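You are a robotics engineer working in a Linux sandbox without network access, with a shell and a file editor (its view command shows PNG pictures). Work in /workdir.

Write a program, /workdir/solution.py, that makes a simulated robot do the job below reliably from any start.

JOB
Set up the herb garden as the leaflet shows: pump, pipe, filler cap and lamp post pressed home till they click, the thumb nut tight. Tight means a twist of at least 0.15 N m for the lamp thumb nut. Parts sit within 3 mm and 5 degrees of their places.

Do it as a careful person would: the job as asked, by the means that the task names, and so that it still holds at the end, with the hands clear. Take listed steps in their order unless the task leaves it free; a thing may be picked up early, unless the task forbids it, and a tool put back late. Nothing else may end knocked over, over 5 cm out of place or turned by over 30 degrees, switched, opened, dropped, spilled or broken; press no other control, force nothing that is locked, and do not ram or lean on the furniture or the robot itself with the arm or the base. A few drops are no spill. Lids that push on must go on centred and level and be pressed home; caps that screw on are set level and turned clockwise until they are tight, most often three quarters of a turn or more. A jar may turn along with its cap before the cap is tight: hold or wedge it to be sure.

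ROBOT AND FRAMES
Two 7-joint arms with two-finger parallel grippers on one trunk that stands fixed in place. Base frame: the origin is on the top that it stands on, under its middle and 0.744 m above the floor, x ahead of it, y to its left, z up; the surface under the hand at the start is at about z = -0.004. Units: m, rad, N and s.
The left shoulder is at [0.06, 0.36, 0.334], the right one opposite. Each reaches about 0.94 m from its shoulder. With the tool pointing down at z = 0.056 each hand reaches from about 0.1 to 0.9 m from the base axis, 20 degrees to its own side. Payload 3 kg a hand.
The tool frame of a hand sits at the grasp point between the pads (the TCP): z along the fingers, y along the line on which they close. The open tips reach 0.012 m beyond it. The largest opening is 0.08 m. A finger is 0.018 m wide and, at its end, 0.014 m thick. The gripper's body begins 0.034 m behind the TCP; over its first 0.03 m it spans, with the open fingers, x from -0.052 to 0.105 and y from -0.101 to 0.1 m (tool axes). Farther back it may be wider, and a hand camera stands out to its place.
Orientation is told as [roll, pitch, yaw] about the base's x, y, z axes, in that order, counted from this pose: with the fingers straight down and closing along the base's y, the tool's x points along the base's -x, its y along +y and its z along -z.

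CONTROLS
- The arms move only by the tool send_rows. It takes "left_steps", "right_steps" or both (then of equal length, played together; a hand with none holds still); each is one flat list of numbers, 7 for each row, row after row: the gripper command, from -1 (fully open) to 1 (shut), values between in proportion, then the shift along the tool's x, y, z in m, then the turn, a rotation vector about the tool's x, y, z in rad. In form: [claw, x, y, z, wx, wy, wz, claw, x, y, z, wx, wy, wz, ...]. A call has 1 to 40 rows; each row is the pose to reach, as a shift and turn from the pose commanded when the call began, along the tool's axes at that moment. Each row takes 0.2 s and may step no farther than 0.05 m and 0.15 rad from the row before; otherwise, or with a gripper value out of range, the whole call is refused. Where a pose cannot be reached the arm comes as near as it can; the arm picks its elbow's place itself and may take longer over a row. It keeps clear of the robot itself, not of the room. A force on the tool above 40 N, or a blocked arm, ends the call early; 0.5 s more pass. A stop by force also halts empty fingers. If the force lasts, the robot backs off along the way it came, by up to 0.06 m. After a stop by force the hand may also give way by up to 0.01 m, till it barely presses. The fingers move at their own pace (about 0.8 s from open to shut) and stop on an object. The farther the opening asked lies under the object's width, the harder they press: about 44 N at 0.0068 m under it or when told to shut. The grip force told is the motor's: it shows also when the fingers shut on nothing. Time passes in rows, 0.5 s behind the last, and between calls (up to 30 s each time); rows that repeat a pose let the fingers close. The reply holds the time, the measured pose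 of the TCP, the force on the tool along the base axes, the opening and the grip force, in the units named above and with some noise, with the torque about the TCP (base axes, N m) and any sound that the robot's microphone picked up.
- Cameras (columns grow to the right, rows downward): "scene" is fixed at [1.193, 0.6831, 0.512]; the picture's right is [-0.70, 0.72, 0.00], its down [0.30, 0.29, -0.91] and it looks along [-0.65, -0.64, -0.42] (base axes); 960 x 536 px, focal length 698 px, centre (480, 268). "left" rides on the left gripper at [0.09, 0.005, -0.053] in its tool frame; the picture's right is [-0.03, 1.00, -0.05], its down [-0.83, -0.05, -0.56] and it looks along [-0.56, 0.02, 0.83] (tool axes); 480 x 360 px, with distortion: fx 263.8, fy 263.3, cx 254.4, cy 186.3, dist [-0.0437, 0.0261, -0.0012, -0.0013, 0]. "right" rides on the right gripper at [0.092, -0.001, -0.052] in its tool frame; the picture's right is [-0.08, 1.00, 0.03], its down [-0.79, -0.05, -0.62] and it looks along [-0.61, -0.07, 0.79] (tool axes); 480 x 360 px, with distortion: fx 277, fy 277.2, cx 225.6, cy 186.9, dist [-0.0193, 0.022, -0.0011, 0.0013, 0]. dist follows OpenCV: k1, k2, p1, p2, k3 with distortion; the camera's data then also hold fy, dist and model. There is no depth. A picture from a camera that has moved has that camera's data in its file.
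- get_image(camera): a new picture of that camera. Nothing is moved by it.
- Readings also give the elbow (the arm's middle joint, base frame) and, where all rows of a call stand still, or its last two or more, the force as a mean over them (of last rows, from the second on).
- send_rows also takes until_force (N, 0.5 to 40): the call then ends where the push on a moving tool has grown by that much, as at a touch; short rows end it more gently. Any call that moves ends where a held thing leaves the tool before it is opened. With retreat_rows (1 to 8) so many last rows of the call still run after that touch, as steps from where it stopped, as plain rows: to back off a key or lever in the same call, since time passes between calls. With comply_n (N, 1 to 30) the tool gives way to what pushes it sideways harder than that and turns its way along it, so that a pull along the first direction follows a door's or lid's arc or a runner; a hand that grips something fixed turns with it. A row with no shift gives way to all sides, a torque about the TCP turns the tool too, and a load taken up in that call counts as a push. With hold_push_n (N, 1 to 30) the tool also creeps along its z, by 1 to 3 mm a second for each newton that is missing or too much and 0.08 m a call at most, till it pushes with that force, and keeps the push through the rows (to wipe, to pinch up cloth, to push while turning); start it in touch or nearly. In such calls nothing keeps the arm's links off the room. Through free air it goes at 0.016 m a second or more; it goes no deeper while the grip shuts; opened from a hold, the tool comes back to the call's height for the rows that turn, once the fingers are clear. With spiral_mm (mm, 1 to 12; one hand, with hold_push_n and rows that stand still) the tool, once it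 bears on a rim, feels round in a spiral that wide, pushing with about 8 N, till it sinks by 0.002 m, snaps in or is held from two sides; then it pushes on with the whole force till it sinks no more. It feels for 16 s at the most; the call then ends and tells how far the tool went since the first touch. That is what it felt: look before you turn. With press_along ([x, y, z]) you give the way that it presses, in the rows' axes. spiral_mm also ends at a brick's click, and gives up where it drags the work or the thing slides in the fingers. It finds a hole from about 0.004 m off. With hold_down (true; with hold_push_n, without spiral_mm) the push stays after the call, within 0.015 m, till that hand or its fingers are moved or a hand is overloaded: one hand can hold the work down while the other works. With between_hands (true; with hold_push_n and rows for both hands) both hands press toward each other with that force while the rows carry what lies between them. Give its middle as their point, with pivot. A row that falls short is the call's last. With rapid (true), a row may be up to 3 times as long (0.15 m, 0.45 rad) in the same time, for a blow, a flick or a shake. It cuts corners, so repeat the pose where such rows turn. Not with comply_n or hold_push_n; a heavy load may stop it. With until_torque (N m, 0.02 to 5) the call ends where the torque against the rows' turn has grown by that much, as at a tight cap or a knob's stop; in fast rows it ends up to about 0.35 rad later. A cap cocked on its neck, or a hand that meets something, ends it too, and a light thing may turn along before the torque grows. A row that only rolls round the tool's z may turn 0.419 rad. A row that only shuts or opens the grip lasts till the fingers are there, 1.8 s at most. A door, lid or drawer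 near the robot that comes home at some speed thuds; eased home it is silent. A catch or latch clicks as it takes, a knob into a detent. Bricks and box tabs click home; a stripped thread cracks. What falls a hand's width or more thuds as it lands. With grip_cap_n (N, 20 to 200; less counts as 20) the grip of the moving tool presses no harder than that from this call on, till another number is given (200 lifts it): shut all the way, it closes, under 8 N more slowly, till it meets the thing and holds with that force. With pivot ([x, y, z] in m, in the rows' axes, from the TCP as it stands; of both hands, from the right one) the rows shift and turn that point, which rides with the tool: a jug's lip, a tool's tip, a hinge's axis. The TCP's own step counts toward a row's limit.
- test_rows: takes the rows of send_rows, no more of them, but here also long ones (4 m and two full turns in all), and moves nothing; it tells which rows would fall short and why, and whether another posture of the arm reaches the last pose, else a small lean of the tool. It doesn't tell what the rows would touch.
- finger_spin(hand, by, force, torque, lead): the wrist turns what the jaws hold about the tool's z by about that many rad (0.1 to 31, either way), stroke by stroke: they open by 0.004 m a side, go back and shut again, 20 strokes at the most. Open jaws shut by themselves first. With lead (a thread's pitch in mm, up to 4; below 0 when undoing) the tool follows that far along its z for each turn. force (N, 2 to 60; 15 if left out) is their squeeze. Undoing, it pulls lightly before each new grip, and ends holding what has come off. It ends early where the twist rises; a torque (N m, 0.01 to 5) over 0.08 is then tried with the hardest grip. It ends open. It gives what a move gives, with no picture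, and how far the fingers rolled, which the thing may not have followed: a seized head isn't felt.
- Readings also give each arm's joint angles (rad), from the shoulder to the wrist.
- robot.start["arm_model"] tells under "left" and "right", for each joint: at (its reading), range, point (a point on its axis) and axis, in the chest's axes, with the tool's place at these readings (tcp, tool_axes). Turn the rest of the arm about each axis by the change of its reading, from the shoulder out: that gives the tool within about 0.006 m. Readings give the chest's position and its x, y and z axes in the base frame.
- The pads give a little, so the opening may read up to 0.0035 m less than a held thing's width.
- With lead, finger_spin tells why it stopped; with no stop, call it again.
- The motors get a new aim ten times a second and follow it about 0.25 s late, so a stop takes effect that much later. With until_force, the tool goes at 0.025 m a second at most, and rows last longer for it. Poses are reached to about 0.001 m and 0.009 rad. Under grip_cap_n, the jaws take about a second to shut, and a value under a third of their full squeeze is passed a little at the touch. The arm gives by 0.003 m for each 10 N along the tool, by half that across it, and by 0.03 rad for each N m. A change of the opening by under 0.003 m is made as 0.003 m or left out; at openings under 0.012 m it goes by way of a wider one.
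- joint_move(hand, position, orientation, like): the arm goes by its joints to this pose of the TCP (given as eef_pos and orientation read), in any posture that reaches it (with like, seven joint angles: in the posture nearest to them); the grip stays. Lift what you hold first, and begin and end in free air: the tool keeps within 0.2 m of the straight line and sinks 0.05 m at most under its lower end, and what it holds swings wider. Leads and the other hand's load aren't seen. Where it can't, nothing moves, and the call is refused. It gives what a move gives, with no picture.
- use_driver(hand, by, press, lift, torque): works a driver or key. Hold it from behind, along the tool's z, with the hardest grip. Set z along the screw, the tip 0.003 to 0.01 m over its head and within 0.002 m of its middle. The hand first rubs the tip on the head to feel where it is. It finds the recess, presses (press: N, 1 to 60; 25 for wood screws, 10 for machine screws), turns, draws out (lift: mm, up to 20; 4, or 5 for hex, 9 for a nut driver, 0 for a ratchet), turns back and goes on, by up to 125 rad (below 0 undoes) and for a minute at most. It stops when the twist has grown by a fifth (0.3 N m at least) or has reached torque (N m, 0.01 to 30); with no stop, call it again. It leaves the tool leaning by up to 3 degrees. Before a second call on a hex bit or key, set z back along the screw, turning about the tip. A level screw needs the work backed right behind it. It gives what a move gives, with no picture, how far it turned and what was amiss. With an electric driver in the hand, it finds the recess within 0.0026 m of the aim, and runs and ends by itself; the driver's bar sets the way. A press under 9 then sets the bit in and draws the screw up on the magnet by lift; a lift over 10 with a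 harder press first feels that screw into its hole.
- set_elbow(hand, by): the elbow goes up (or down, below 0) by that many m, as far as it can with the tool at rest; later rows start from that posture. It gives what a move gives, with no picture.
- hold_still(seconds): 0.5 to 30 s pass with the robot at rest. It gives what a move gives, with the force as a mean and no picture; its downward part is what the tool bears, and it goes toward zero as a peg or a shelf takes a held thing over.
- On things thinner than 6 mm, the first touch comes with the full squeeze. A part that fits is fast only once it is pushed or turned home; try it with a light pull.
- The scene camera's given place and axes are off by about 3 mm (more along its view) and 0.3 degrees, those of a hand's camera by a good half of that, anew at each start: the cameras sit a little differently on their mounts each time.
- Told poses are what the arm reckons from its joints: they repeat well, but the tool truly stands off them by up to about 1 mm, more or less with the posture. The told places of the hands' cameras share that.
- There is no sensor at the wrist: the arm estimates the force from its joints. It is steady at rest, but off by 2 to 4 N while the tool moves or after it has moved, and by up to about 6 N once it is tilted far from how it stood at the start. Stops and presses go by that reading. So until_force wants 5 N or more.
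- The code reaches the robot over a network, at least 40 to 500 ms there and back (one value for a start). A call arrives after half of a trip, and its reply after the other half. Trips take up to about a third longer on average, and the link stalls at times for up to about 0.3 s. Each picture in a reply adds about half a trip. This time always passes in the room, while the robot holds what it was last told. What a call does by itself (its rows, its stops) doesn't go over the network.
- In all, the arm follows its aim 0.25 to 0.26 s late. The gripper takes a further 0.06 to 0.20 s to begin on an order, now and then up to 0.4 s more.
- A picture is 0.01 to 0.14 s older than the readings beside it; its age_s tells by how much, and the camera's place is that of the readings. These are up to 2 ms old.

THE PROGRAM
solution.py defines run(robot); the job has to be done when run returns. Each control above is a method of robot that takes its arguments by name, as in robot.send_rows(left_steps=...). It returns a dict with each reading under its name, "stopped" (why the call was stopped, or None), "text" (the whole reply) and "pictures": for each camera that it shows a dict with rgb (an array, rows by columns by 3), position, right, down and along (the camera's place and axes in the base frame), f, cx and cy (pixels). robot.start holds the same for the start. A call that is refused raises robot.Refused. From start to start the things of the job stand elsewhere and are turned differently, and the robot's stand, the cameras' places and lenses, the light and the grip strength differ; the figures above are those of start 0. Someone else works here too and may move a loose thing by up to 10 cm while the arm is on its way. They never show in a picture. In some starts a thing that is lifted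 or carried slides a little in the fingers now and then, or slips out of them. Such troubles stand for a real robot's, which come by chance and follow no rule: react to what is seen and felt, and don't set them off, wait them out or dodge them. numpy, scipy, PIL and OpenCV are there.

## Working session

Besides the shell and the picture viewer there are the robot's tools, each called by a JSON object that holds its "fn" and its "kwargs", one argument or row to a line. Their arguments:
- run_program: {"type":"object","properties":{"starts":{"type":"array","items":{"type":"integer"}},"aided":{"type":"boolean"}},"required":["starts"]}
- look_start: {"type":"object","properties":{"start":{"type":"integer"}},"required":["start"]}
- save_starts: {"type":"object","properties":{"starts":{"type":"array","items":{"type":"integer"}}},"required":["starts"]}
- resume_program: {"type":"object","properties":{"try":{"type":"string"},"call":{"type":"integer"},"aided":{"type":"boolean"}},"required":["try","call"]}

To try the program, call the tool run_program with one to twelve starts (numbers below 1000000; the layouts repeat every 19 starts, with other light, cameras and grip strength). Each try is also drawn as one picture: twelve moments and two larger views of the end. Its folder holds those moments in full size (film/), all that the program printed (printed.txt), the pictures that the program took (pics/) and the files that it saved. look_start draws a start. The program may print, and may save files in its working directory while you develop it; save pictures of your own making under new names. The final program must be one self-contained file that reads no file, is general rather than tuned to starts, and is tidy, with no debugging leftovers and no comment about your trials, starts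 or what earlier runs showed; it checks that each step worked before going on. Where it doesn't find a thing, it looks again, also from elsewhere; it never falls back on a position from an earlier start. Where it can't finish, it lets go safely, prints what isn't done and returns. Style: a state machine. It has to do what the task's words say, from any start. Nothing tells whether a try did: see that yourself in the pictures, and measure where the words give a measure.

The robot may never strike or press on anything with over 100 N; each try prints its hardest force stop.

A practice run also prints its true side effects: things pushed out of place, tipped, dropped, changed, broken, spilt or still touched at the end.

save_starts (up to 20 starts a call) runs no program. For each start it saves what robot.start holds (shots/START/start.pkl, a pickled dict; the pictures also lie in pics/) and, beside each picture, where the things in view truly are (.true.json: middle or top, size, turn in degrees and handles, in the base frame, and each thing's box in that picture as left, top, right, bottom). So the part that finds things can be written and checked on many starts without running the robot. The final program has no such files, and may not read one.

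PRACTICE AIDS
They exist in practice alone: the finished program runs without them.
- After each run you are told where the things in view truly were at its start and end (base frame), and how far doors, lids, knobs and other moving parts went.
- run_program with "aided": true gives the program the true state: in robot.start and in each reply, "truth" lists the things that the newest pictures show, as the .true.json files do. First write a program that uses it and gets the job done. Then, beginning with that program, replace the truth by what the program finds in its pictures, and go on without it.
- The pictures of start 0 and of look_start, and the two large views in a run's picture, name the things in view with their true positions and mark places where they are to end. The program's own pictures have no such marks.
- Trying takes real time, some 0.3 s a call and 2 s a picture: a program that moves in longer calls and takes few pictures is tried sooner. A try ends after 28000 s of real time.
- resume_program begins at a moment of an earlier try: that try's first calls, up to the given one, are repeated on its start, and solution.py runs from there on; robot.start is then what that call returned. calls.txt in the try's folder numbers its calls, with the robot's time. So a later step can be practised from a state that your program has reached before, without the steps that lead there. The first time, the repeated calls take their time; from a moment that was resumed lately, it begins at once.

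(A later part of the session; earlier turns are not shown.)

```bash
cd /workdir && cat src/g_job.py
```

```text
# --------------------------------------------------------------------------
# The job
# --------------------------------------------------------------------------

# The leaflet's steps: the part, what takes it, how high its foot comes in that, how deep
# it goes in, and how far short of that its catch or thread stops it (mm).
Step = collections.namedtuple("Step", "kind host foot depth catch")
STEPS = [
    Step("pump", "bay", 0, 11, 2.2),
    Step("pipe", "pump", PUMP_TOP, 9.4, 3),
    Step("deck", "tank", LEDGE, 20, 0),
    Step("pot", "pot hole", -38.9, 39.4, 0),
    Step("plug", "pot", 4.5, 45.5, 0),
    Step("dome", "pot", 41.2, 23, 0),
    Step("cap", "cap hole", -9, 9, 2.5),
    Step("gauge", "gauge hole", -56, 56, 0),
    Step("post", "socket", -35.1, 35.1, 2.5),
    Step("lamp", "post", SHOULDER, STUD_TOP - SHOULDER, 0),
    Step("nut", "lamp", COLLAR - 1.2, STUD_TOP - SHOULDER - COLLAR + 1.2, 7),
]
CLICKING = ("pump", "pipe", "cap", "post")

# Where each hand looks from to cover its half of the bench: x, y to its own side, pitch.
SURVEY_STOPS = [(0.45, 0.42, 0.45), (0.68, 0.42, 0.35), (0.68, 0.14, 0.35), (0.48, 0.12, 0.45),
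                (0.42, 0.25, 0.75)]

PECKS = np.vstack([np.zeros(3), 1.2 * circle(6), 2.4 * circle(9)]) * MM  # where a seat is felt for

PATIENCE = 10  # how often a state may come up for one part
HOPELESS = 200  # the cost of a part that cannot be taken
NUT_TORQUES = (0.25, 0.19)  # the second is for fingers that slip before the first


class State(enum.Enum):
    SURVEY = "survey"
    CHOOSE = "choose"
    APPROACH = "approach"
    GRASP = "grasp"
    HAND_OVER = "hand_over"
    SET_ASIDE = "set_aside"
    CARRY = "carry"
    INSERT = "insert"
    PRESS = "press"
    TIGHTEN = "tighten"
    CHECK = "check"
    RECOVER = "recover"
    FINISH = "finish"
    END = "end"


def merged(pictures):
    """The plan of the whole bench from the pictures of each arm."""
    return Plan([arm.view(picture) for arm in pictures for picture in pictures[arm]], *WORK_AREA)


class Job:
    """The state machine. Each state is a method that returns the next state."""

    def __init__(self, robot):
        self.robot = robot
        self.arms = [Arm(robot, side) for side in SIDES]
        self.bench = Bench()
        self.todo = [step for step in STEPS for _ in range(KIT[step.kind])]
        self.state, self.done = State.SURVEY, []
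        self.arm, self.part, self.host, self.choice = self.arms[0], None, None, None
        self.seated, self.purpose, self.surveys = None, None, 0
        self.visits, self.failures, self.cleared = collections.Counter(), [], []

    def run(self):
        while self.state is not State.END:
            self.visits[self.state] += 1
            if self.visits[self.state] > PATIENCE:
                self.state = State.FINISH
            try:
                self.state = getattr(self, self.state.value)()
            except (Trouble, self.robot.Refused) as trouble:
                print(f"{self.state.value}: {trouble}")
                if self.choice:
                    self.failures.append(self.choice.tool)
                self.state = State.END if self.state is State.FINISH else State.RECOVER

    @property
    def step(self):
        return self.todo[0]

    @property
    def other(self):
        return self.arms[self.arm is self.arms[0]]

    def seat(self, host):
        axis = EZ if host.kind == "lamp" else host.pose.R[:, 2]  # the loose lamp droops on its post
        return Pose(host.pose.p + axis * self.step.foot * host.size * MM, self.bench.all("tank")[0].pose.R)

    def park(self, arm):
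        if norm(arm.pose.p - arm.home.p) > 0.02:
            arm.travel(arm.home, self.bench.obstacles())

    def use(self, arm):
        self.arm = arm
        self.park(self.other)

    def resume(self):
        """The state in which to go on after a trouble."""
        holders = [arm for arm in self.arms if arm.load]
        if not holders:
            return State.CHOOSE
        self.use(holders[0])
        would_topple = self.part.kind == "post" and self.purpose is State.CARRY
        return State.SET_ASIDE if self.visits[self.purpose] % 3 == 2 and not would_topple else self.purpose

    def shortfall(self):
        """How far the part in the fingers stands above its seat."""
        return self.arm.pose.p[2] - self.seated.p[2]

    def leave(self, pose):
        self.part.pose = pose
        self.bench.things.append(self.part)
        self.arm.rise(0.05)

    # States

    def survey(self):
        """Looks over the whole bench with both hands."""
        bench, pictures = self.bench, {arm: [] for arm in self.arms}
        for arm in self.arms:
            self.use(arm)
            if not arm.load:
                arm.set_opening(WIDE_OPEN)
            for x, y, pitch in SURVEY_STOPS:
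                yaw = arm.sign * (0, -0.7, 0.5, -1.3)[self.surveys % 4]
                arm.travel(Pose((x, y * arm.sign, 0.31), downward(yaw, pitch)), bench.obstacles())
                pictures[arm].append(arm.picture())
        self.surveys += 1
        if not bench.size:
            self.calibrate(pictures)
        plan = merged(pictures)
        bench.doubt(plan.views)
        bench.search(plan, [arm.load.kind for arm in self.arms if arm.load])
        if not len(bench.rims):
            bench.trace_trays(plan.views)
        return self.resume()

    def choose(self):
        """Takes the easiest part of the step next; parts and seats are paired from right to left."""
        if not self.todo:
            return State.FINISH
        parts = sorted(self.bench.all(self.step.kind, False), key=lambda part: part.middle[1])
        parts = [part for part in parts if not part.doubted] or parts
        hosts = sorted((host for host in self.bench.all(self.step.host) if (self.step, host) not in self.done),
                       key=lambda host: host.pose.p[1])
        if not parts:
            raise Trouble(f"no {self.step.kind} is to be seen")
        costs = {pair: self.difficulty(*pair) for pair in zip(parts, hosts)}
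        self.part, self.host = min(costs, key=costs.get)
        if min(costs.values()) == HOPELESS:
            self.part, self.host = self.blocker(self.part, self.host), None
        return State.APPROACH

    def approach(self):
        """Looks at the part from afar and from near, as it may have been moved."""
        part, bench, views = self.part, self.bench, []
        for distance in (0.15, 0.05):
            choices = self.choices(part, self.host, self.choice if views else None)
            if not choices or views and choices[0].cost > self.choice.cost + 12:
                return State.CHOOSE
            self.choice = self.reachable(choices)
            from_above = part.kind in RESTS and not views  # which way it lies is told best from there
            self.arm.set_opening(max(self.choice.opening, 0 if views else 0.06))
            self.arm.travel(self.lookout(part.middle) if from_above else self.choice.tool.back(distance),
                            bench.obstacles())
            views.append(self.arm.look())
            if not self.review(views[-1], part):
                return State.CHOOSE
            seen = bench.settle(part, views, bench.besides(part), 0.3 * MM if len(views) == 1 else 1 * MM)
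            if part.kind in RESTS and not from_above:
                seen = bench.likeliest_rest(seen, views, bench.besides(part))
            before, part.pose = part.pose, min(seated_poses(part.kind, seen.pose), key=part.pose.angle_to)
            if part.pose.angle_to(before) > 0.4:
                return State.CHOOSE
        return State.GRASP

    def grasp(self):
        arm, part, grip = self.arm, self.part, self.choice.grip
        shallower = min(len(self.failures), 2) * MM * (grip.style == "top")  # to clear a flange
        tool = (part.pose @ grip.pose).back(shallower)
        arm.move(tool.back(0.035))
        if arm.feel(tool):
            short = norm(arm.pose.p - tool.p)
            if short > 5 * MM:
                raise Trouble(f"the fingers met something above the {part.kind}")
            arm.move(arm.pose.back(1 * MM))
        self.take(arm, part, grip)
        self.bench.things.remove(part)
        self.purpose = self.choice.use
        arm.rise(0.05)
        return self.purpose

    def hand_over(self):
        """One hand holds a part out by its side, and the other takes it by its top."""
        giver, taker = self.arm, self.other
        obstacles = self.bench.obstacles()
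        grips = list(top_grips(giver.load, [0]))
        pitch = -math.acos((giver.load.pose @ grips[0].pose).R[2, 2].clip(-1, 1)) / 2
        meeting = Pose((0.52, 0.02 * taker.sign, 0.36), downward(-taker.sign * math.pi / 2, pitch))
        facing = Pose(R=downward(-giver.sign * math.pi / 2, pitch))
        offers = {grip: meeting @ (giver.load.pose @ grip.pose).inv() for grip in grips}
        grip = min(offers, key=lambda grip: facing.angle_to(offers[grip]))
        giver.travel(offers[grip], obstacles)
        part = giver.load.at(giver.pose @ giver.load.pose)
        taker.set_opening(0.06)
        taker.travel((part.pose @ grip.pose).back(0.13), obstacles)
        views = []
        for distance, aside in ((0.09, 0.0), (0.04, 0.03)):
            taker.move(part.pose @ grip.pose @ Pose((aside, 0, -distance)))
            views.append(self.watch(taker, giver))
            part = fit(part, views, [.002, .002, .002, .01, .05, .01, 0], holder=giver.pose)
        if not believed(part.kind, part.score):
            raise Trouble(f"the {part.kind} is not where the fingers took it")
        taker.set_opening(grip.width + 0.016)
        taker.move((part.pose @ grip.pose).back(0.03))
        taker.feel(part.pose @ grip.pose)
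        self.take(taker, part, grip)
        self.part.pose, self.purpose = Pose((*self.part.middle[:2], self.part.foot)), State.CARRY
        giver.let_go(0.02)
        giver.move(giver.pose.back(0.1))
        self.use(taker)
        return State.CARRY

    def set_aside(self):
        """Puts the part down where it can be taken better, or is out of the way."""
        arm, tool = self.arm, self.aside_tool()
        arm.travel(tool.shifted(EZ * 0.02), self.bench.obstacles())
        arm.feel(tool.shifted(-EZ * (0.5 if self.part.kind == "plug" else 5) * MM), 1.5 * MM)
        pose = arm.pose @ arm.load.pose
        arm.let_go(RELEASE[self.part.kind])
        self.leave(pose)
        self.cleared.append(self.part)
        return State.CHOOSE

    def carry(self):
        """Brings the part over its seat, and measures both from two heights."""
        arm, step, bench = self.arm, self.step, self.bench
        obstacles = bench.obstacles()
        _, turn = self.best_seating(arm, arm.load, arm.width, self.host, obstacles)
        views = []
        for lift in (0.10, 0.015):
            tool = self.seating_tool(turn).shifted(EZ * (step.depth * bench.size * MM + lift))
            if step.kind == "deck" and not views:
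                tool = tool.shifted(self.seat(self.host).R @ (0, -0.15, 0.08))  # to see past the deck
            if views and step.kind != "deck":
                arm.move(tool)
            else:
                arm.travel(tool, obstacles)
            views.append(arm.look())
            self.measure_load(views[-1])
            self.measure_host(views)
        self.seated = self.seating_tool(turn)
        return State.INSERT

    def insert(self):
        """Lowers the part into its seat. Where it bears too early, it is lifted and tried a little aside."""
        arm, step = self.arm, self.step
        arm.move(self.seated.shifted(EZ * (step.depth * self.bench.size + 5) * MM))
        arm.clicks = -(step.kind in CLICKING)
        for aside in PECKS:
            seated, height = self.seated.shifted(aside), self.shortfall() + 3 * MM
            if aside.any():
                arm.rise(3 * MM)
                arm.move(seated.shifted(EZ * height))
            if any(self.lower(seated, force) for force in (6, 8, 11)[:2 if aside.any() else 3]):
                break
        else:
            raise Trouble(f"the {step.kind} did not go into its seat")
        if step.kind == "nut":
            return State.TIGHTEN
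        return State.PRESS if arm.clicks < 0 else State.CHECK

    def press(self):
        """Presses the part home till it clicks."""
        arm, before = self.arm, self.arm.snaps
        for push, force in ((arm.press, 22), (arm.press, 30), (arm.bear_down, 30)):
            if arm.snaps == before:
                push(force)
        if arm.snaps == before and self.shortfall() > 1 * MM:
            raise Trouble(f"the {self.step.kind} did not click")
        return State.CHECK

    def tighten(self):
        """Runs the nut down till it is tight on the lamp."""
        arm, slips, tight = self.arm, 0, False
        for _ in range(9):
            turns = max(self.shortfall() / MM / THREAD_PITCH, 0)
            if arm.screw(min(2 * math.pi * turns + 4, 25), NUT_TORQUES[int(slips > 2)]):
                tight = True
                break
            slips += self.shortfall() < -1 * MM
        if tight and self.shortfall() < 3 * MM:
            return State.CHECK
        raise Trouble("the nut did not come tight on the lamp")

    def check(self):
        """Lets go and sees that the part sits in its place, if need be from other sides."""
        arm, part, bench, seat = self.arm, self.part, self.bench, self.seat(self.host)
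        load, drift = arm.load, (arm.pose.p - self.seated.p) * (1, 1, 0)
        arm.let_go(RELEASE[part.kind])
        if arm.clicks < 0 and load and self.visits[State.PRESS] < 3:
            arm.shut(FIRM)
            arm.load = load
            return State.PRESS
        self.leave(seat)
        lean = 0.02 * (part.kind in ("post", "lamp"))
        part.fitted, aside = True, -math.copysign(0.9, arm.polar(arm.aim)[5])
        for turn, reach in ((0, 3 * MM), (aside, 4 * MM), (aside, 8 * MM)):
            if turn:
                arm.let_go(WIDE_OPEN)
                arm.travel(arm.aim.turned(rot(EZ * turn), seat.p).shifted(EZ * 0.05), bench.obstacles())
            seen = fit(part.at(seat.shifted(drift)), [arm.look()], [reach / 3, reach / 3, .0003, lean, lean, .02, 0],
                       reach, bench.besides(part), coloured=not lean)
            if believed(part.kind, seen.score):
                part.pose = seen.pose if lean else seat
                bench.note_openings(part)
                self.done.append((self.todo.pop(0), self.host))
                self.visits, self.failures, self.cleared = collections.Counter(), [], []
                return State.CHOOSE
        part.fitted, part.doubted = False, True
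        raise Trouble(f"the {part.kind} does not sit in its place")

    def recover(self):
        """Draws the hands back, keeping what they hold, for a new look at the bench."""
        for arm in sorted(self.arms, key=lambda arm: bool(arm.load)):
            arm.relax()
            if not arm.load:
                arm.let_go()
            if norm(arm.pose.p - arm.home.p) > 0.02:
                arm.draw_back()
        return State.SURVEY

    def finish(self):
        """Puts down what is still held, clears the hands and tells what is left undone."""
        if self.todo:
            print("Not done:", ", ".join(step.kind for step in self.todo))
        for arm in sorted(self.arms, key=lambda arm: bool(arm.load)):
            if arm.load:
                self.arm = arm
                self.set_aside()
            self.park(arm)
        return State.END

    def lower(self, seated, force):
        """Goes down gently past the mouth of the seat and onto its bottom, and tells whether it got there."""
        step = self.step
        beyond = 1 if step.kind == "plug" else 5
        for height, pace in np.array([(step.depth * self.bench.size - 6, 1.5), (7, 3), (-beyond, 1.5)]) * MM:
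            if self.shortfall() > height + 1 * MM and self.arm.feel(seated.shifted(EZ * height), pace, force):
                break
        return self.shortfall() < (step.catch + 2.5) * MM

    # Planning

    def choices(self, part, host, former=None, pitches=PITCHES, without=None):
        """The ways to pick a part up, the best first. With no host, it is only to be set aside."""
        obstacles = self.bench.obstacles(part, without)
        nearby = obstacles[np.abs(obstacles - part.middle)[:, :2].max(1) < 0.28]
        onward, found = {}, []
        for grip in (top_grips if part.pose.tilt < 0.6 else side_grips)(part, pitches):
            tool = part.pose @ grip.pose
            if lowest_of_hand(tool) < self.bench.table + TRAY_RIM or former and tool.angle_to(former.tool) > 0.6:
                continue
            crowd, opening = min((crowding(tool, grip.width + extra, nearby, True) + cost, grip.width + extra)
                                 for extra, cost in ((14 * MM, 0), (7 * MM, 1.5)))
            if crowd == math.inf:
                continue
            crowd += sum(12 * ramp(norm(tool.p - failed.p) / 0.03 + tool.angle_to(failed), 1, 0)
                         for failed in self.failures)
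            for arm in [former.arm] if former else self.arms:
                cost, use = 15, State.SET_ASIDE
                if host and grip.style == "side":
                    cost, use = 0, State.HAND_OVER
                elif host and grip.style == "top" and not (part.kind == "nut" and grip.cost):
                    key = arm.side, round(grip.pose.R[2, 0], 2), round(grip.pose.yaw, 2) * (part.kind in SYMMETRY)
                    if key not in onward:
                        onward[key] = self.best_seating(arm, part.at(grip.pose.inv()), grip.width, host, obstacles)
                    if onward[key][0] < 35:
                        cost, use = onward[key][0], State.CARRY
                cost += grip.cost + crowd + arm.strain(tool, obstacles)
                if cost < math.inf:
                    found.append(Choice(cost, arm, grip, tool, opening, use))
        return sorted(found, key=lambda choice: choice.cost)

    def difficulty(self, part, host, **limits):
        return min((choice.cost for choice in self.choices(part, host, **limits)), default=HOPELESS)

    def blocker(self, part, host):
        """The loose neighbour that is best taken out of the way of a part."""
        kinds = [step.kind for step in STEPS]
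        nearest = cKDTree(part.skin()[:, :2])
        gaps = {thing: nearest.query(thing.skin()[:, :2])[0].min()
                for thing in self.bench.besides(part)
                if thing.kind in kinds and not thing.fitted and thing not in self.cleared}
        costs = {thing: self.difficulty(thing, None) for thing in sorted(gaps, key=gaps.get)[:4] if gaps[thing] < 0.11}
        costs = {thing: cost + self.difficulty(part, host, without=thing) + 100 * gaps[thing]
                 for thing, cost in costs.items() if cost < HOPELESS}
        if not costs:
            raise Trouble(f"there is no way to take the {part.kind}")
        return min(costs, key=costs.get)

    def reachable(self, choices):
        for choice in choices:
            self.use(choice.arm)
            if choice.arm.reaches(choice.tool.back(0.15), choice.tool, choice.tool.shifted(EZ * 0.12)):
                return choice
        raise Trouble(f"the {self.part.kind} is out of reach")

    def lookout(self, point):
        """A pose near the chosen grip from which the camera looks straight down on a point."""
        arm, obstacles, costs = self.arm, self.bench.obstacles(), {}
        for yaw, height in itertools.product(np.arange(12) * math.pi / 6, (0.21, 0.27, 0.4)):
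            axes = downward(yaw, 0.35)
            tool = Pose(point + EZ * height - axes @ arm.mount.p, axes)
            if room(tool, WIDE_OPEN, obstacles).min() > 0.02:
                costs[tool] = arm.strain(tool, obstacles) + 50 * height + tool.angle_to(self.choice.tool)
        for tool in sorted(costs, key=costs.get):
            if costs[tool] < math.inf and arm.reaches(tool):
                return tool
        return self.choice.tool.back(0.15)

    def aside_tool(self):
        """Where to put the load down: on a tray, with room to take it again, else where it was."""
        arm, part, bench = self.arm, self.part, self.bench
        obstacles, options = bench.obstacles(), []
        nearest = cKDTree(obstacles[:, :2])
        for (x, y), yaw in itertools.product(bench.free_spots(nearest), np.arange(24) * math.pi / 12):
            there = resting(part.kind, part.pose.R, part.size, x, y, bench.table + TRAY_FLOOR, yaw)
            if nearest.query(there.skin()[:, :2])[0].min() > 4 * MM:
                tool, way = there.pose @ arm.load.pose.inv(), norm(there.middle - part.middle)
                cost = arm.strain(tool, obstacles) + 3 * way + 30 * ramp(way, 0.16, 0.08) * (not self.host)
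                if cost < math.inf:
                    cost += 6 * ramp(nearest.query((x, y))[0], 0.07, 0.02)
                    options.append((cost + crowding(tool, arm.width + RELEASE[part.kind] + 4 * MM, obstacles), tool, there))
        best, best_tool = math.inf, part.pose @ arm.load.pose.inv()
        for cost, tool, there in sorted(options, key=lambda option: option[0])[:40]:
            if best <= cost + 4:
                break
            cost += self.difficulty(there, self.host, pitches=[0]) if self.host else 0
            if cost < best:
                best, best_tool = cost, tool
        return best_tool

    def best_seating(self, arm, load, width, host, obstacles):
        """The cost of seating a load, and the part's best turn against its seat."""
        seat, tank = self.seat(host), self.bench.all("tank")[0]
        options = []
        for turn in seated_poses(load.kind, Pose()):
            tool = seat @ turn @ load.pose.inv()
            cost = arm.strain(tool, obstacles)
            if cost < math.inf:
                cost += crowding(tool, width + RELEASE[load.kind] - 1 * MM, obstacles)
            if load.kind in ("pump", "pipe"):
                cost += 1 + tool.R[:, 0] @ tank.pose.R[:, 1]  # the tank's wall hides the seat
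            options.append((cost, turn))
        return min(options, key=lambda option: option[0])

    def seating_tool(self, turn):
        return self.seat(self.host) @ turn @ self.arm.load.pose.inv()

    # Measuring

    def calibrate(self, pictures):
        """Finds how the cameras truly sit, and with that the kit's size and the table's height."""
        for arm in self.arms:
            arm.calibrate(pictures[arm])
        tank, _ = find_tank_and_deck(merged(pictures))
        for arm in reversed(self.arms):
            self.use(arm)
            for yaw in (0, math.pi):
                arm.travel(Pose((*tank.pose.p[:2], 0.31), downward(yaw)), tank.skin())
                pictures[arm].append(arm.picture())
            arm.calibrate_tilt(tank, pictures[arm][-2:])
        self.bench.set_up(*find_tank_and_deck(merged(pictures)))

    def review(self, view, wanted):
        """Brings the bench up to date with a view. Tells whether the wanted thing is where it was."""
        before = wanted.middle
        self.bench.doubt([view])
        if any(thing.doubted and norm(thing.middle - before) < 0.2 for thing in self.bench.things):
            self.bench.search(Plan([view], before[:2] - 0.24, before[:2] + 0.24))
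        if wanted.doubted:
            raise Trouble(f"the {wanted.kind} is gone")
        return norm(wanted.middle - before) < 5 * MM

    def take(self, arm, part, grip):
        """Closes the fingers, which centre and square the part, and notes it as the arm's load."""
        if part.kind == "plug":
            arm.shut(GENTLE, grip.width - SPONGE_PINCH)
        else:
            arm.shut(SQUEEZE[part.kind])
            if arm.width > grip.width:
                arm.shut(SQUEEZE[part.kind])
            if not -3.5 * MM < arm.width - grip.width < 0.8 * MM:
                raise Trouble(f"the fingers did not close on the {part.kind}")
        held = arm.pose.inv() @ part.pose
        fingers = held @ grip.pose
        arm.load = part.at(held.turned(between(fingers.R[:, 1], EY), fingers.p).shifted(-fingers.p * EY))

    def watch(self, watcher, holder):
        view = watcher.look()
        view.blockers += [Thing("hand", holder.pose, 1),
                          Thing("fingers", holder.pose, 1, fingers_shape(holder.width))]
        return view

    def measure_load(self, view):
        """Sees how the part lies in the fingers, where it may have slid."""
        arm = self.arm
        load = view.blockers.pop()
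        spin = 0.05 if load.kind == "pump" else 0.001
        seen = fit(load, [view], [.0001, .0002, .0003, 0, 0, spin, 0], 1.5 * MM, holder=view.tool)
        if load.kind == "post":  # it swings in the fingers, which shows at its far foot
            swung = [load.at(load.pose.turned(rot(view.tool.R[:, 1] * angle), view.tool.p))
                     for angle in np.linspace(-0.075, 0.075, 7)]
            seen = best_fit(swung, [view], [.0005, .0002, .0005, .005, .02, .003, 0], 4 * MM, holder=view.tool)
        swings = [0] if load.kind == "nut" else [0, .05]  # the knurl is too vague to tell a swing
        slides = [fit(load, [view], [across, .0002, .005, 0, swing, spin, 0], 8 * MM, holder=view.tool)
                  for swing in swings for across in (.0001, .002)]
        for slid in slides:
            if slid.score > seen.score + 0.12 + min(2 * slid.pose.angle_to(load.pose), 0.08):
                seen = slid
        view.blockers.append(seen)
        if max(thing.score for thing in (seen, *slides)) < 0.18:
            raise Trouble(f"the {seen.kind} is not in the fingers as it was")
        arm.load = seen.at(view.tool.inv() @ seen.pose)

    def measure_host(self, views):
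        """Finds the garden as a whole, and then the very thing that takes the part."""
        bench, host, tank = self.bench, self.host, self.bench.all("tank")[0]
        lean = 0.01 * (host.kind in ("post", "lamp"))
        for piece in [] if lean or host.kind == "socket" else [*bench.all("deck", True), tank]:
            height = 0 if bench.all("pot", True) else 0.0005  # the pots hide the holes that tell it
            seen = self.locate(piece, views, [.003, .003, height, 0, 0, .02, 0])
            if believed(piece.kind, seen.score):
                bench.move(tank, seen.pose @ piece.pose.inv() @ tank.pose)
                break
        if host.kind == "socket":  # its inner and outer edges are easily taken for each other
            guesses = [host.at(host.pose @ Pose(aside)) for aside in (np.zeros(3), *circle(4) * 4 * MM)]
            seen = best_fit(guesses, views, [.003, .003, 0, 0, 0, .01, 0], 3 * MM, bench.besides(host))
        else:
            seen = self.locate(host, views, [.001, .001, 0, lean, lean, .01, 0])
        if not believed(host.kind, seen.score):
            raise Trouble(f"the {host.kind} is not where it was")
        bench.move(host, seen.pose)

    def locate(self, thing, views, spread):
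        near, far = (fit(thing, views, spread, reach, self.bench.besides(thing)) for reach in (2 * MM, 5 * MM))
        return far if far.score > near.score + 0.02 else near


def run(robot):
    Job(robot).run()
```

```bash
cd /workdir && cat src/a_geometry.py src/b_shapes.py
```

```text
"""Sets up the herb garden with two arms, in the order of its leaflet.

The parts are found by fitting 3-D edge models to the pictures of the hand
cameras. A state machine then takes each part through: find, pick, stand it
upright (by passing it to the other hand), fit, check.
"""
import collections
import enum
import functools
import itertools
import math

import cv2
import numpy as np
from scipy import fft
from scipy.spatial import cKDTree
from scipy.spatial.transform import Rotation

MM = 0.001
EX, EY, EZ = np.eye(3)
FINGERS_DOWN = np.diag([-1.0, 1.0, -1.0])
SIDES = ("left", "right")


class Trouble(Exception):
    """A step did not go as meant."""


# --------------------------------------------------------------------------
# Geometry
# --------------------------------------------------------------------------

def norm(v):
    return float(np.linalg.norm(v))


def unit(v):
    return v / np.maximum(np.linalg.norm(v, axis=-1, keepdims=True), 1e-12)


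def wrap(angle, period=2 * math.pi):
    return (angle + period / 2) % period - period / 2


def rot(vector):
    return cv2.Rodrigues(np.array(vector, float))[0]


def rotvec(matrix):
    return Rotation.from_matrix(matrix).as_rotvec()


def between(a, b):
    """The shortest rotation that takes direction a to direction b."""
    axis = np.cross(a, b)
    return rot(unit(axis) * math.atan2(norm(axis), np.dot(a, b)))


def downward(yaw, pitch=0.0):
    """Tool axes with the fingers down; pitch swings the camera toward the vertical."""
    return rot(EZ * yaw) @ rot(EY * pitch) @ FINGERS_DOWN


def ramp(x, zero, one):
    return np.clip((x - zero) / (one - zero), 0.0, 1.0)


class Pose:
    """A rigid placement: position p and axes R."""

    def __init__(self, p=(0, 0, 0), R=np.eye(3)):
        self.p, self.R = np.array(p, float), np.array(R, float)

    def __matmul__(self, other):
        R = self.R @ other.R
        return Pose(self.R @ other.p + self.p, 1.5 * R - 0.5 * R @ R.T @ R)  # keeps the axes square

    def inv(self):
        return Pose(-self.R.T @ self.p, self.R.T)

    def out(self, points):
        return np.asarray(points) @ self.R.T + self.p

    def into(self, points):
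        return (np.asarray(points) - self.p) @ self.R

    def shifted(self, by):
        return Pose(self.p + by, self.R)

    def back(self, distance):
        """Drawn back along its own z axis."""
        return self.shifted(-distance * self.R[:, 2])

    def turned(self, R, about):
        return Pose(R @ (self.p - about) + about, R @ self.R)

    def towards(self, other, share):
        return Pose(self.p + share * (other.p - self.p),
                    self.R @ rot(share * rotvec(self.R.T @ other.R)))

    def angle_to(self, other):
        return math.acos(np.clip((np.trace(self.R.T @ other.R) - 1) / 2, -1, 1))

    @property
    def yaw(self):
        return math.atan2(-self.R[0, 1], self.R[1, 1])

    @property
    def tilt(self):
        return math.acos(np.clip(self.R[2, 2], -1, 1))


class Shape:
    """The model of a part, in mm at nominal size: edges, convex solids and colour spots."""

    def __init__(self):
        self.points = np.zeros((0, 3))
        self.tangents = np.zeros((0, 3))
        self.skin = np.zeros((0, 3))
        self.cones, self.blocks, self.solids, self.spots = [], [], [], []
        self.tip = math.inf  # edges above this height tell its ends apart

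    def _edge(self, points, tangents):
        self.points = np.vstack([self.points, points])
        self.tangents = np.vstack([self.tangents, tangents])

    def line(self, a, b):
        a, b = np.array(a, float), np.array(b, float)
        n = int(np.clip(norm(b - a) / 2.0, 2, 40))
        share = (np.arange(n) + 1.0) / (n + 1)
        self._edge(a + share[:, None] * (b - a), np.tile(unit(b - a), (n, 1)))

    def rect(self, x, y, hx, hy, z):
        corners = [(x + i * hx, y + j * hy, z) for i, j in ((-1, -1), (1, -1), (1, 1), (-1, 1))]
        for a, b in zip(corners, corners[1:] + corners[:1]):
            self.line(a, b)

    def ring(self, r, z, x=0.0, y=0.0):
        spokes = circle(int(np.clip(3 * r, 14, 44)))
        self._edge(r * spokes + (x, y, z), np.cross(EZ, spokes))

    def box(self, x, y, hx, hy, z0, z1, edges="top foot sides", rounding=0.0):
        inset = 0.3 * rounding
        ex, ey = hx - inset, hy - inset
        if "top" in edges:
            self.rect(x, y, ex, ey, z1 - inset)
        if "foot" in edges:
            self.rect(x, y, ex, ey, z0 + inset)
        if "sides" in edges:
            for i, j in itertools.product((-1, 1), repeat=2):
                self.line((x + i * ex, y + j * ey, z0), (x + i * ex, y + j * ey, z1))
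        low, high = np.array([x - hx, y - hy, z0]), np.array([x + hx, y + hy, z1])
        if "outline" in edges:
            self.blocks.append(((low + high) / 2, (high - low) / 2 - rounding, rounding))
        self.solids.append((np.vstack([np.eye(3), -np.eye(3)]), np.r_[high, -low] - inset))
        spacing = max(3.5, norm(high - low) / 60)
        axes = [np.linspace(a, b, int((b - a) / spacing) + 2) for a, b in zip(low, high)]
        grid = np.stack(np.meshgrid(*axes), -1).reshape(-1, 3)
        self.skin = np.vstack([self.skin, grid[((grid == low) | (grid == high)).any(1)]])

    def cone(self, r0, z0, r1, z1, edges="top foot sides"):
        if "top" in edges:
            self.ring(r1, z1)
        if "foot" in edges:
            self.ring(r0, z0)
        if "sides" in edges:
            self.cones.append((r0, z0, r1, z1))
        slope = (r1 - r0) / (z1 - z0)
        normals = circle(16) / math.cos(math.pi / 16) - slope * EZ
        self.solids.append((np.vstack([normals, EZ, -EZ]),
                            np.r_[np.full(16, r0 - slope * z0), z1, -z0]))
        rings = [(r0 + slope * (z - z0), z) for z in np.linspace(z0, z1, int((z1 - z0) / 4) + 2)]
        rings.append((r1 / 2, z1))
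        self.skin = np.vstack([self.skin] + [r * circle(int(2 * r) + 4) + z * EZ for r, z in rings])

    def paint(self, colour, points):
        self.spots.append((colour, np.array(points, float)))

    def bounds(self):
        return np.array([self.skin.min(0), self.skin.max(0)])

    def middle(self):
        return self.bounds.mean(0)

    def outline(self, eye):
        """Edge points and their tangents, with the round sides as seen from the eye."""
        points, tangents = [self.points], [self.tangents]
        reach, bearing = math.hypot(eye[0], eye[1]), math.atan2(eye[1], eye[0])
        for r0, z0, r1, z1 in self.cones:
            at_eye = r0 + (r1 - r0) * (eye[2] - z0) / (z1 - z0)
            if abs(at_eye) >= reach:
                continue
            n = int(np.clip((z1 - z0) / 2.0, 2, 16))
            share = (np.arange(n)[:, None] + 0.5) / n
            for sign in (-1, 1):
                angle = bearing + sign * math.acos(at_eye / reach)
                spoke = np.array([math.cos(angle), math.sin(angle), 0.0])
                a, b = r0 * spoke + z0 * EZ, r1 * spoke + z1 * EZ
                points.append(a + share * (b - a))
                tangents.append(np.tile(unit(b - a), (n, 1)))
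        for (centre, half, rounding), axis in itertools.product(self.blocks, range(3)):
            along = np.eye(3)[axis]
            for signs in itertools.product((-1, 1), repeat=2):
                corner = np.insert(signs, axis, 0)
                outward = unit(np.cross(along, centre + corner * half - eye))
                outward *= np.sign(outward @ corner)
                if (outward * corner).min() >= 0:
                    run = np.linspace(-1, 1, 18)[:, None] * half * along
                    points.append(centre + corner * half + rounding * outward + run)
                    tangents.append(np.tile(along, (18, 1)))
        return np.vstack(points), np.vstack(tangents)

    def hides(self, eye, points, grow):
        """Which points lie behind the solids, each grown by so many mm."""
        hidden = np.zeros(len(points), bool)
        rays = points - eye
        for normals, offsets in self.solids:
            gap = offsets + grow - normals @ eye
            rate = rays @ normals.T
            rate[rate == 0] = 1e-9
            hit = gap / rate
            enter = np.where(rate < 0, hit, 0.0).max(1)
            leave = np.where(rate > 0, hit, 1.0).min(1)
            hidden |= np.maximum(enter, 0.0) < np.minimum(leave, 1.0)
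        return hidden


def circle(n):
    angles = np.arange(n) * 2 * math.pi / n
    return np.c_[np.cos(angles), np.sin(angles), np.zeros(n)]


def patch(xs, ys, zs):
    return list(itertools.product(xs, ys, zs))


class Thing:
    """A shape at a pose; size is its scale against the nominal model."""

    def __init__(self, kind, pose, size, shape=None):
        self.kind, self.pose, self.size = kind, pose, size
        self.shape = shape or SHAPES[kind]
        self.score, self.fitted, self.doubted = 0.0, False, False

    def at(self, pose):
        return Thing(self.kind, pose, self.size, self.shape)

    def out(self, points):
        return self.pose.out(np.asarray(points, float) * (MM * self.size))

    def into(self, points):
        return self.pose.into(points) / (MM * self.size)

    def skin(self):
        return self.out(self.shape.skin)

    @property
    def middle(self):
        return self.out(self.shape.middle)

    @property
    def foot(self):
        return self.skin()[:, 2].min()

    def hides(self, eye, points, grow):
        eye, points = self.into(eye), self.into(points)
        low, high = self.shape.bounds
        to_middle = (low + high) / 2 - eye
        passing = to_middle @ to_middle - (unit(points - eye) @ to_middle).max() ** 2
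        if passing > (norm(high - low) / 2 + grow) ** 2:
            return np.zeros(len(points), bool)
        return self.shape.hides(eye, points, grow)


# --------------------------------------------------------------------------
# The kit and the hand (mm at nominal size; z is up when a part is fitted)
# --------------------------------------------------------------------------

# Hue (centre, spread) in degrees, then the ranges of saturation and value.
COLOURS = {
    "green": ((118, 42), (0.20, 1), (0.15, 9)),
    "blue": ((212, 28), (0.30, 1), (0.25, 9)),
    "yellow": ((56, 14), (0.16, 1), (0.75, 9)),
    "red": ((357, 16), (0.30, 1), (0.48, 9)),
    "brown": ((18, 30), (0.20, 1), (0.08, 0.70)),
    "wood": ((30, 16), (0.30, 1), (0.55, 9)),
    "black": ((0, 180), (0, 1), (0, 0.36)),
    "dark": ((0, 180), (0, 0.35), (0, 0.52)),
    "white": ((0, 180), (0, 0.20), (0.62, 9)),
}

POT_HOLES = [(k * 63.1, -22.3) for k in (-1.5, -0.5, 0.5, 1.5)]
GAUGE_HOLE, PIPE_HOLE, CAP_HOLE = (-106.9, 32.6), (-56.0, 31.6), (96.7, 31.5)
SOCKET = (0.0, 79.4)
RIM, LEDGE, FLOOR, DECK_THICK = 80.2, 70.6, 7.6, 5.3
PUMP_TOP, SHOULDER, TENON_TOP, STUD_TOP, COLLAR = 40.6, 166.5, 186.6, 199.0, 21.4
THREAD_PITCH = 1.25

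# Palm, camera and wrist in the tool frame, by their low and high corners.
HAND_BOXES = [((-33, -104, -300), (33, 104, -34)), ((-56, -30, -300), (128, 30, -30)),
              ((-70, -70, -300), (70, 70, -110))]


def tank_shape():
    s = Shape()
    s.rect(0, 0, 140.4, 64.2, RIM)
    s.box(0, 0, 140.4, 64.2, 0, FLOOR, "")
    s.line((-18.4, 94.6, RIM), (18.4, 94.6, RIM))
    for sign in (-1, 1):
        s.box(sign * 137.4, 0, 3, 64.2, 0, RIM, "")
        s.box(0, sign * 61.2, 140.4, 3, 0, RIM, "")
        s.box(sign * 16, SOCKET[1], 2.4, 15.2, 12, RIM, "")
        s.line((sign * 18.4, 64.2, RIM), (sign * 18.4, 94.6, RIM))
        s.paint("white", patch((-120, -60, 0, 60, 120), [sign * 62], [RIM]))
    s.box(0, 92.2, 18.4, 2.4, 12, RIM, "")
    s.rect(*SOCKET, 11.5, 8.5, RIM - 2.5)
    s.paint("white", patch((-16, 16), (72, 82, 92), [RIM]))
    return s


def bay_shape():
    s = Shape()
    s.box(0, 0, 26, 22.7, 1.5, 7.4, "outline")
    return s


def opening_shape(*outlines):
    """The mouth of a hole: each outline is a radius or two half sides."""
    s = Shape()
    for outline in outlines:
        if np.isscalar(outline):
            s.ring(outline, 0)
        else:
            s.rect(0, 0, *outline)
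    s.skin = np.array([-10 * EZ])
    return s


def deck_shape():
    s = Shape()
    s.box(0, 0, 133.4, 57.0, 0, DECK_THICK, "top")
    s.box(0, 17.3, 18.3, 4.1, DECK_THICK, 28.5, "", 2)
    for hole in POT_HOLES:
        s.ring(19.7, DECK_THICK, *hole)
    for radius, hole in ((9.2, GAUGE_HOLE), (8.4, PIPE_HOLE), (13.3, CAP_HOLE)):
        s.ring(radius, DECK_THICK, *hole)
    s.paint("green", patch((-126, -80, -30, 30, 65, 126), (-50, 5, 50), [DECK_THICK]))
    return s


def lamp_shape():
    s = Shape()
    s.box(0, 0, 17.3, 16.3, 0, COLLAR)
    s.rect(0, 0, 7.4, 6.4, COLLAR)
    s.box(0, -47, 12.2, 31, 0, 17.3, "")
    for x in (-12.1, 12.1):
        s.line((x, -18, 17.3), (x, -77, 17.3))
    s.box(0, -101.4, 106.9, 23.6, 0, 17.2, "top", 3)
    s.ring(5.8, 17.2, 0, -101.9)
    s.paint("white", patch((-95, -60, -25, 25, 60, 95), (-115, -88), [17.2]))
    s.paint("white", patch((-6, 6), (-25, -45, -65), [17.3]))
    return s


def post_shape():
    s = Shape()
    s.box(0, 0, 11.2, 8.15, 0, SHOULDER)
    s.box(0, 0, 7.15, 6.1, SHOULDER, TENON_TOP - 0.5, "top sides")
    s.cone(2.5, TENON_TOP, 2.5, STUD_TOP, "sides")
    heights = (6, 40, 80, 120, 160)
    s.paint("white", patch((-4, 4), (-8.15, 8.15), heights) + patch((-11.2, 11.2), [0], heights)
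            + patch([0], (-6.1, 6.1), (172, 180)))
    s.tip = SHOULDER - 1
    return s


def pump_shape():
    s = Shape()
    s.box(0, 0, 22.1, 18.1, 0.8, PUMP_TOP - 0.8, "outline", 2.6)
    s.cone(4.3, PUMP_TOP, 4.3, 50.0, "top sides")
    s.paint("dark", patch((-15, 15), (-11, 11), (0, PUMP_TOP))
            + patch((-15, 15), (-18.4, 18.4), (8, 32)) + patch((-22.4, 22.4), (-11, 11), (8, 32)))
    s.tip, s.middle = PUMP_TOP, EZ * PUMP_TOP / 2
    return s


def leaflet_shape():
    """The leaflet leans back toward +y from its lower edge, over a foot plate."""
    s = Shape()
    half, depth, height, foot = 210.0, 152.0, 265.0, 195.0
    corners = [(-half, 0, 1), (half, 0, 1), (half, depth, height), (-half, depth, height)]
    for a, b in zip(corners, corners[1:] + corners[:1]):
        s.line(a, b)
    across, shares = np.linspace(-half, half, 43), np.linspace(0, 1, 32)
    s.skin = np.array([(x, depth * k, height * k) for x in across for k in shares]
                      + patch((-half, half), foot * shares, [5.0]))
    s.solids.append((np.array([EX, -EX, EY, -EZ, unit(np.array([0, -height, depth]))]),
                     np.array([half, half, depth, 0, 0])))
    s.paint("white", [(x, depth * 0.03, height * 0.03) for x in across[1:-1:2]])
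    return s


def round_shape(cones, paints, rings=()):
    """A turned part; each paint is a colour with the (radius, height) of its spots."""
    s = Shape()
    for cone in cones:
        s.cone(*cone)
    for ring in rings:
        s.ring(*ring)
    for colour, places in paints:
        s.paint(colour, np.vstack([r * circle(8) + z * EZ for r, z in places]))
    return s


def fingers_shape(opening):
    """Both fingers in the tool frame, with the edges that the hand's camera sees."""
    s = Shape()
    half = opening / MM / 2
    lines = [((8.75, 9.05, 9.85), (8.75, 9.3, -5.15)), ((8.75, 8.7, -5.3), (-8.75, 8.25, -5.25)),
             ((-8.75, 8.25, -5.25), (-8.75, 0.15, -4.75)), ((8.75, 9.05, 9.85), (8.75, -1.25, 9.55)),
             ((8.75, 14.3, 9.1), (8.75, 14.6, -5.3)), ((8.75, 15.85, -5.45), (9.5, 21.75, -15.5))]
    for sign in (-1, 1):
        for ends in lines:
            s.line(*[(x, sign * (half + y), z) for x, y, z in ends])
        s.box(0, sign * (half + 7.2), 9, 7.4, -5.5, 11, "")
        s.box(0, sign * (half + 14), 10, 6.5, -14, -5.5, "")
        s.box(0, sign * (half + 19), 10.5, 7.5, -36, -14, "")
        s.box(0, sign * (half + 8), 10.5, 8, -36, -27, "")
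        s.paint("white", patch([8.75], [sign * (half + 11.8)], (-2, 0, 2, 4, 6)))
    return s


def hand_shape():
    s = Shape()
    for (x0, y0, z0), (x1, y1, z1) in HAND_BOXES:
        s.box((x0 + x1) / 2, (y0 + y1) / 2, (x1 - x0) / 2, (y1 - y0) / 2, z0, z1, "")
    return s


SHAPES = {
    "tank": tank_shape(),
    "hand": hand_shape(),
    "leaflet": leaflet_shape(),
    "deck": deck_shape(),
    "bay": bay_shape(),
    "socket": opening_shape((18.4, 15.2, 0), (11.5, 8.5, -2.5)),
    "pot hole": opening_shape(19.7),
    "cap hole": opening_shape(13.3),
    "gauge hole": opening_shape(9.2),
    "lamp": lamp_shape(),
    "post": post_shape(),
    "pump": pump_shape(),
    "pipe": round_shape(
        [(9.6, 0, 9.6, 14.2), (9.6, 14.2, 5.8, 18, ""), (5.8, 18, 5.8, 44.6, "sides"),
         (5.8, 44.6, 4.2, 46.8, "top")],
        [("blue", [(9.6, 7), (5.8, 26), (5.8, 38), (2, 46.8)])]),
    "pot": round_shape(
        [(14.9, 0, 17.9, 39.4, "foot sides"), (24.3, 39.4, 24.3, 41.6, "top foot"),
         (18.65, 41.6, 18.65, 49.8, "top")],
        [("black", [(16.5, 20), (22, 41.6), (12, 49.8)])], [(16.1, 49.8)]),
    "plug": round_shape(
        [(11.5, 0, 13.0, 59.6)], [("brown", [(11.9, 15), (12.7, 45), (8.5, 59.6)])], [(3.6, 59.6)]),
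    "dome": round_shape(
        [(23.6, 0, 23.6, 32, "top sides"), (23.6, 32, 19, 36.8, "")],
        [("white", [(8, 36.8), (16, 36.8)])]),
    "cap": round_shape(
        [(11.5, 0, 13, 3, "foot"), (13, 3, 13, 9, "sides"), (17.1, 9, 17.1, 20.4)], [("yellow", [(5, 20.4), (12, 20.4)])]),
    "gauge": round_shape(
        [(8.6, 0, 8.6, 56, "foot sides"), (12.2, 56, 12.2, 72), (12.2, 72, 10.2, 74.3, "")],
        [("red", [(6, 74.3), (12.2, 65)])]),
    "nut": round_shape(
        [(10, 0, 10, 2.7, ""), (13.8, 2.7, 13.8, 15.4)], [("green", [(4, 15.4), (10, 15.4)])]),
    "stand": round_shape([(17.3, 0, 17.3, 30.4)], [("wood", [(13.3, 30.4)])], [(9.3, 30.4)]),
}

# The places in the tank and the deck that take other parts.
OPENINGS = {
    "tank": [("bay", (*PIPE_HOLE, FLOOR)), ("socket", (*SOCKET, RIM))],
    "deck": [("cap hole", (*CAP_HOLE, DECK_THICK)), ("gauge hole", (*GAUGE_HOLE, DECK_THICK))]
    + [("pot hole", (*hole, DECK_THICK)) for hole in POT_HOLES],
}

# How far a part can turn about its z before it looks the same (0: it is round).
SYMMETRY = {"tank": 2 * math.pi, "deck": 2 * math.pi, "lamp": 2 * math.pi, "leaflet": 2 * math.pi,
            "post": math.pi, "pump": math.pi}

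UPRIGHT = np.eye(3)
ON_BACK = rot(EX * math.pi / 2)
ON_EDGE = ON_BACK @ rot(EZ * math.pi / 2)
RESTS = {"post": [ON_BACK, ON_EDGE], "pump": [UPRIGHT, ON_BACK, ON_EDGE],
         "pipe": [UPRIGHT, rot(EX * 1.69)]}
```

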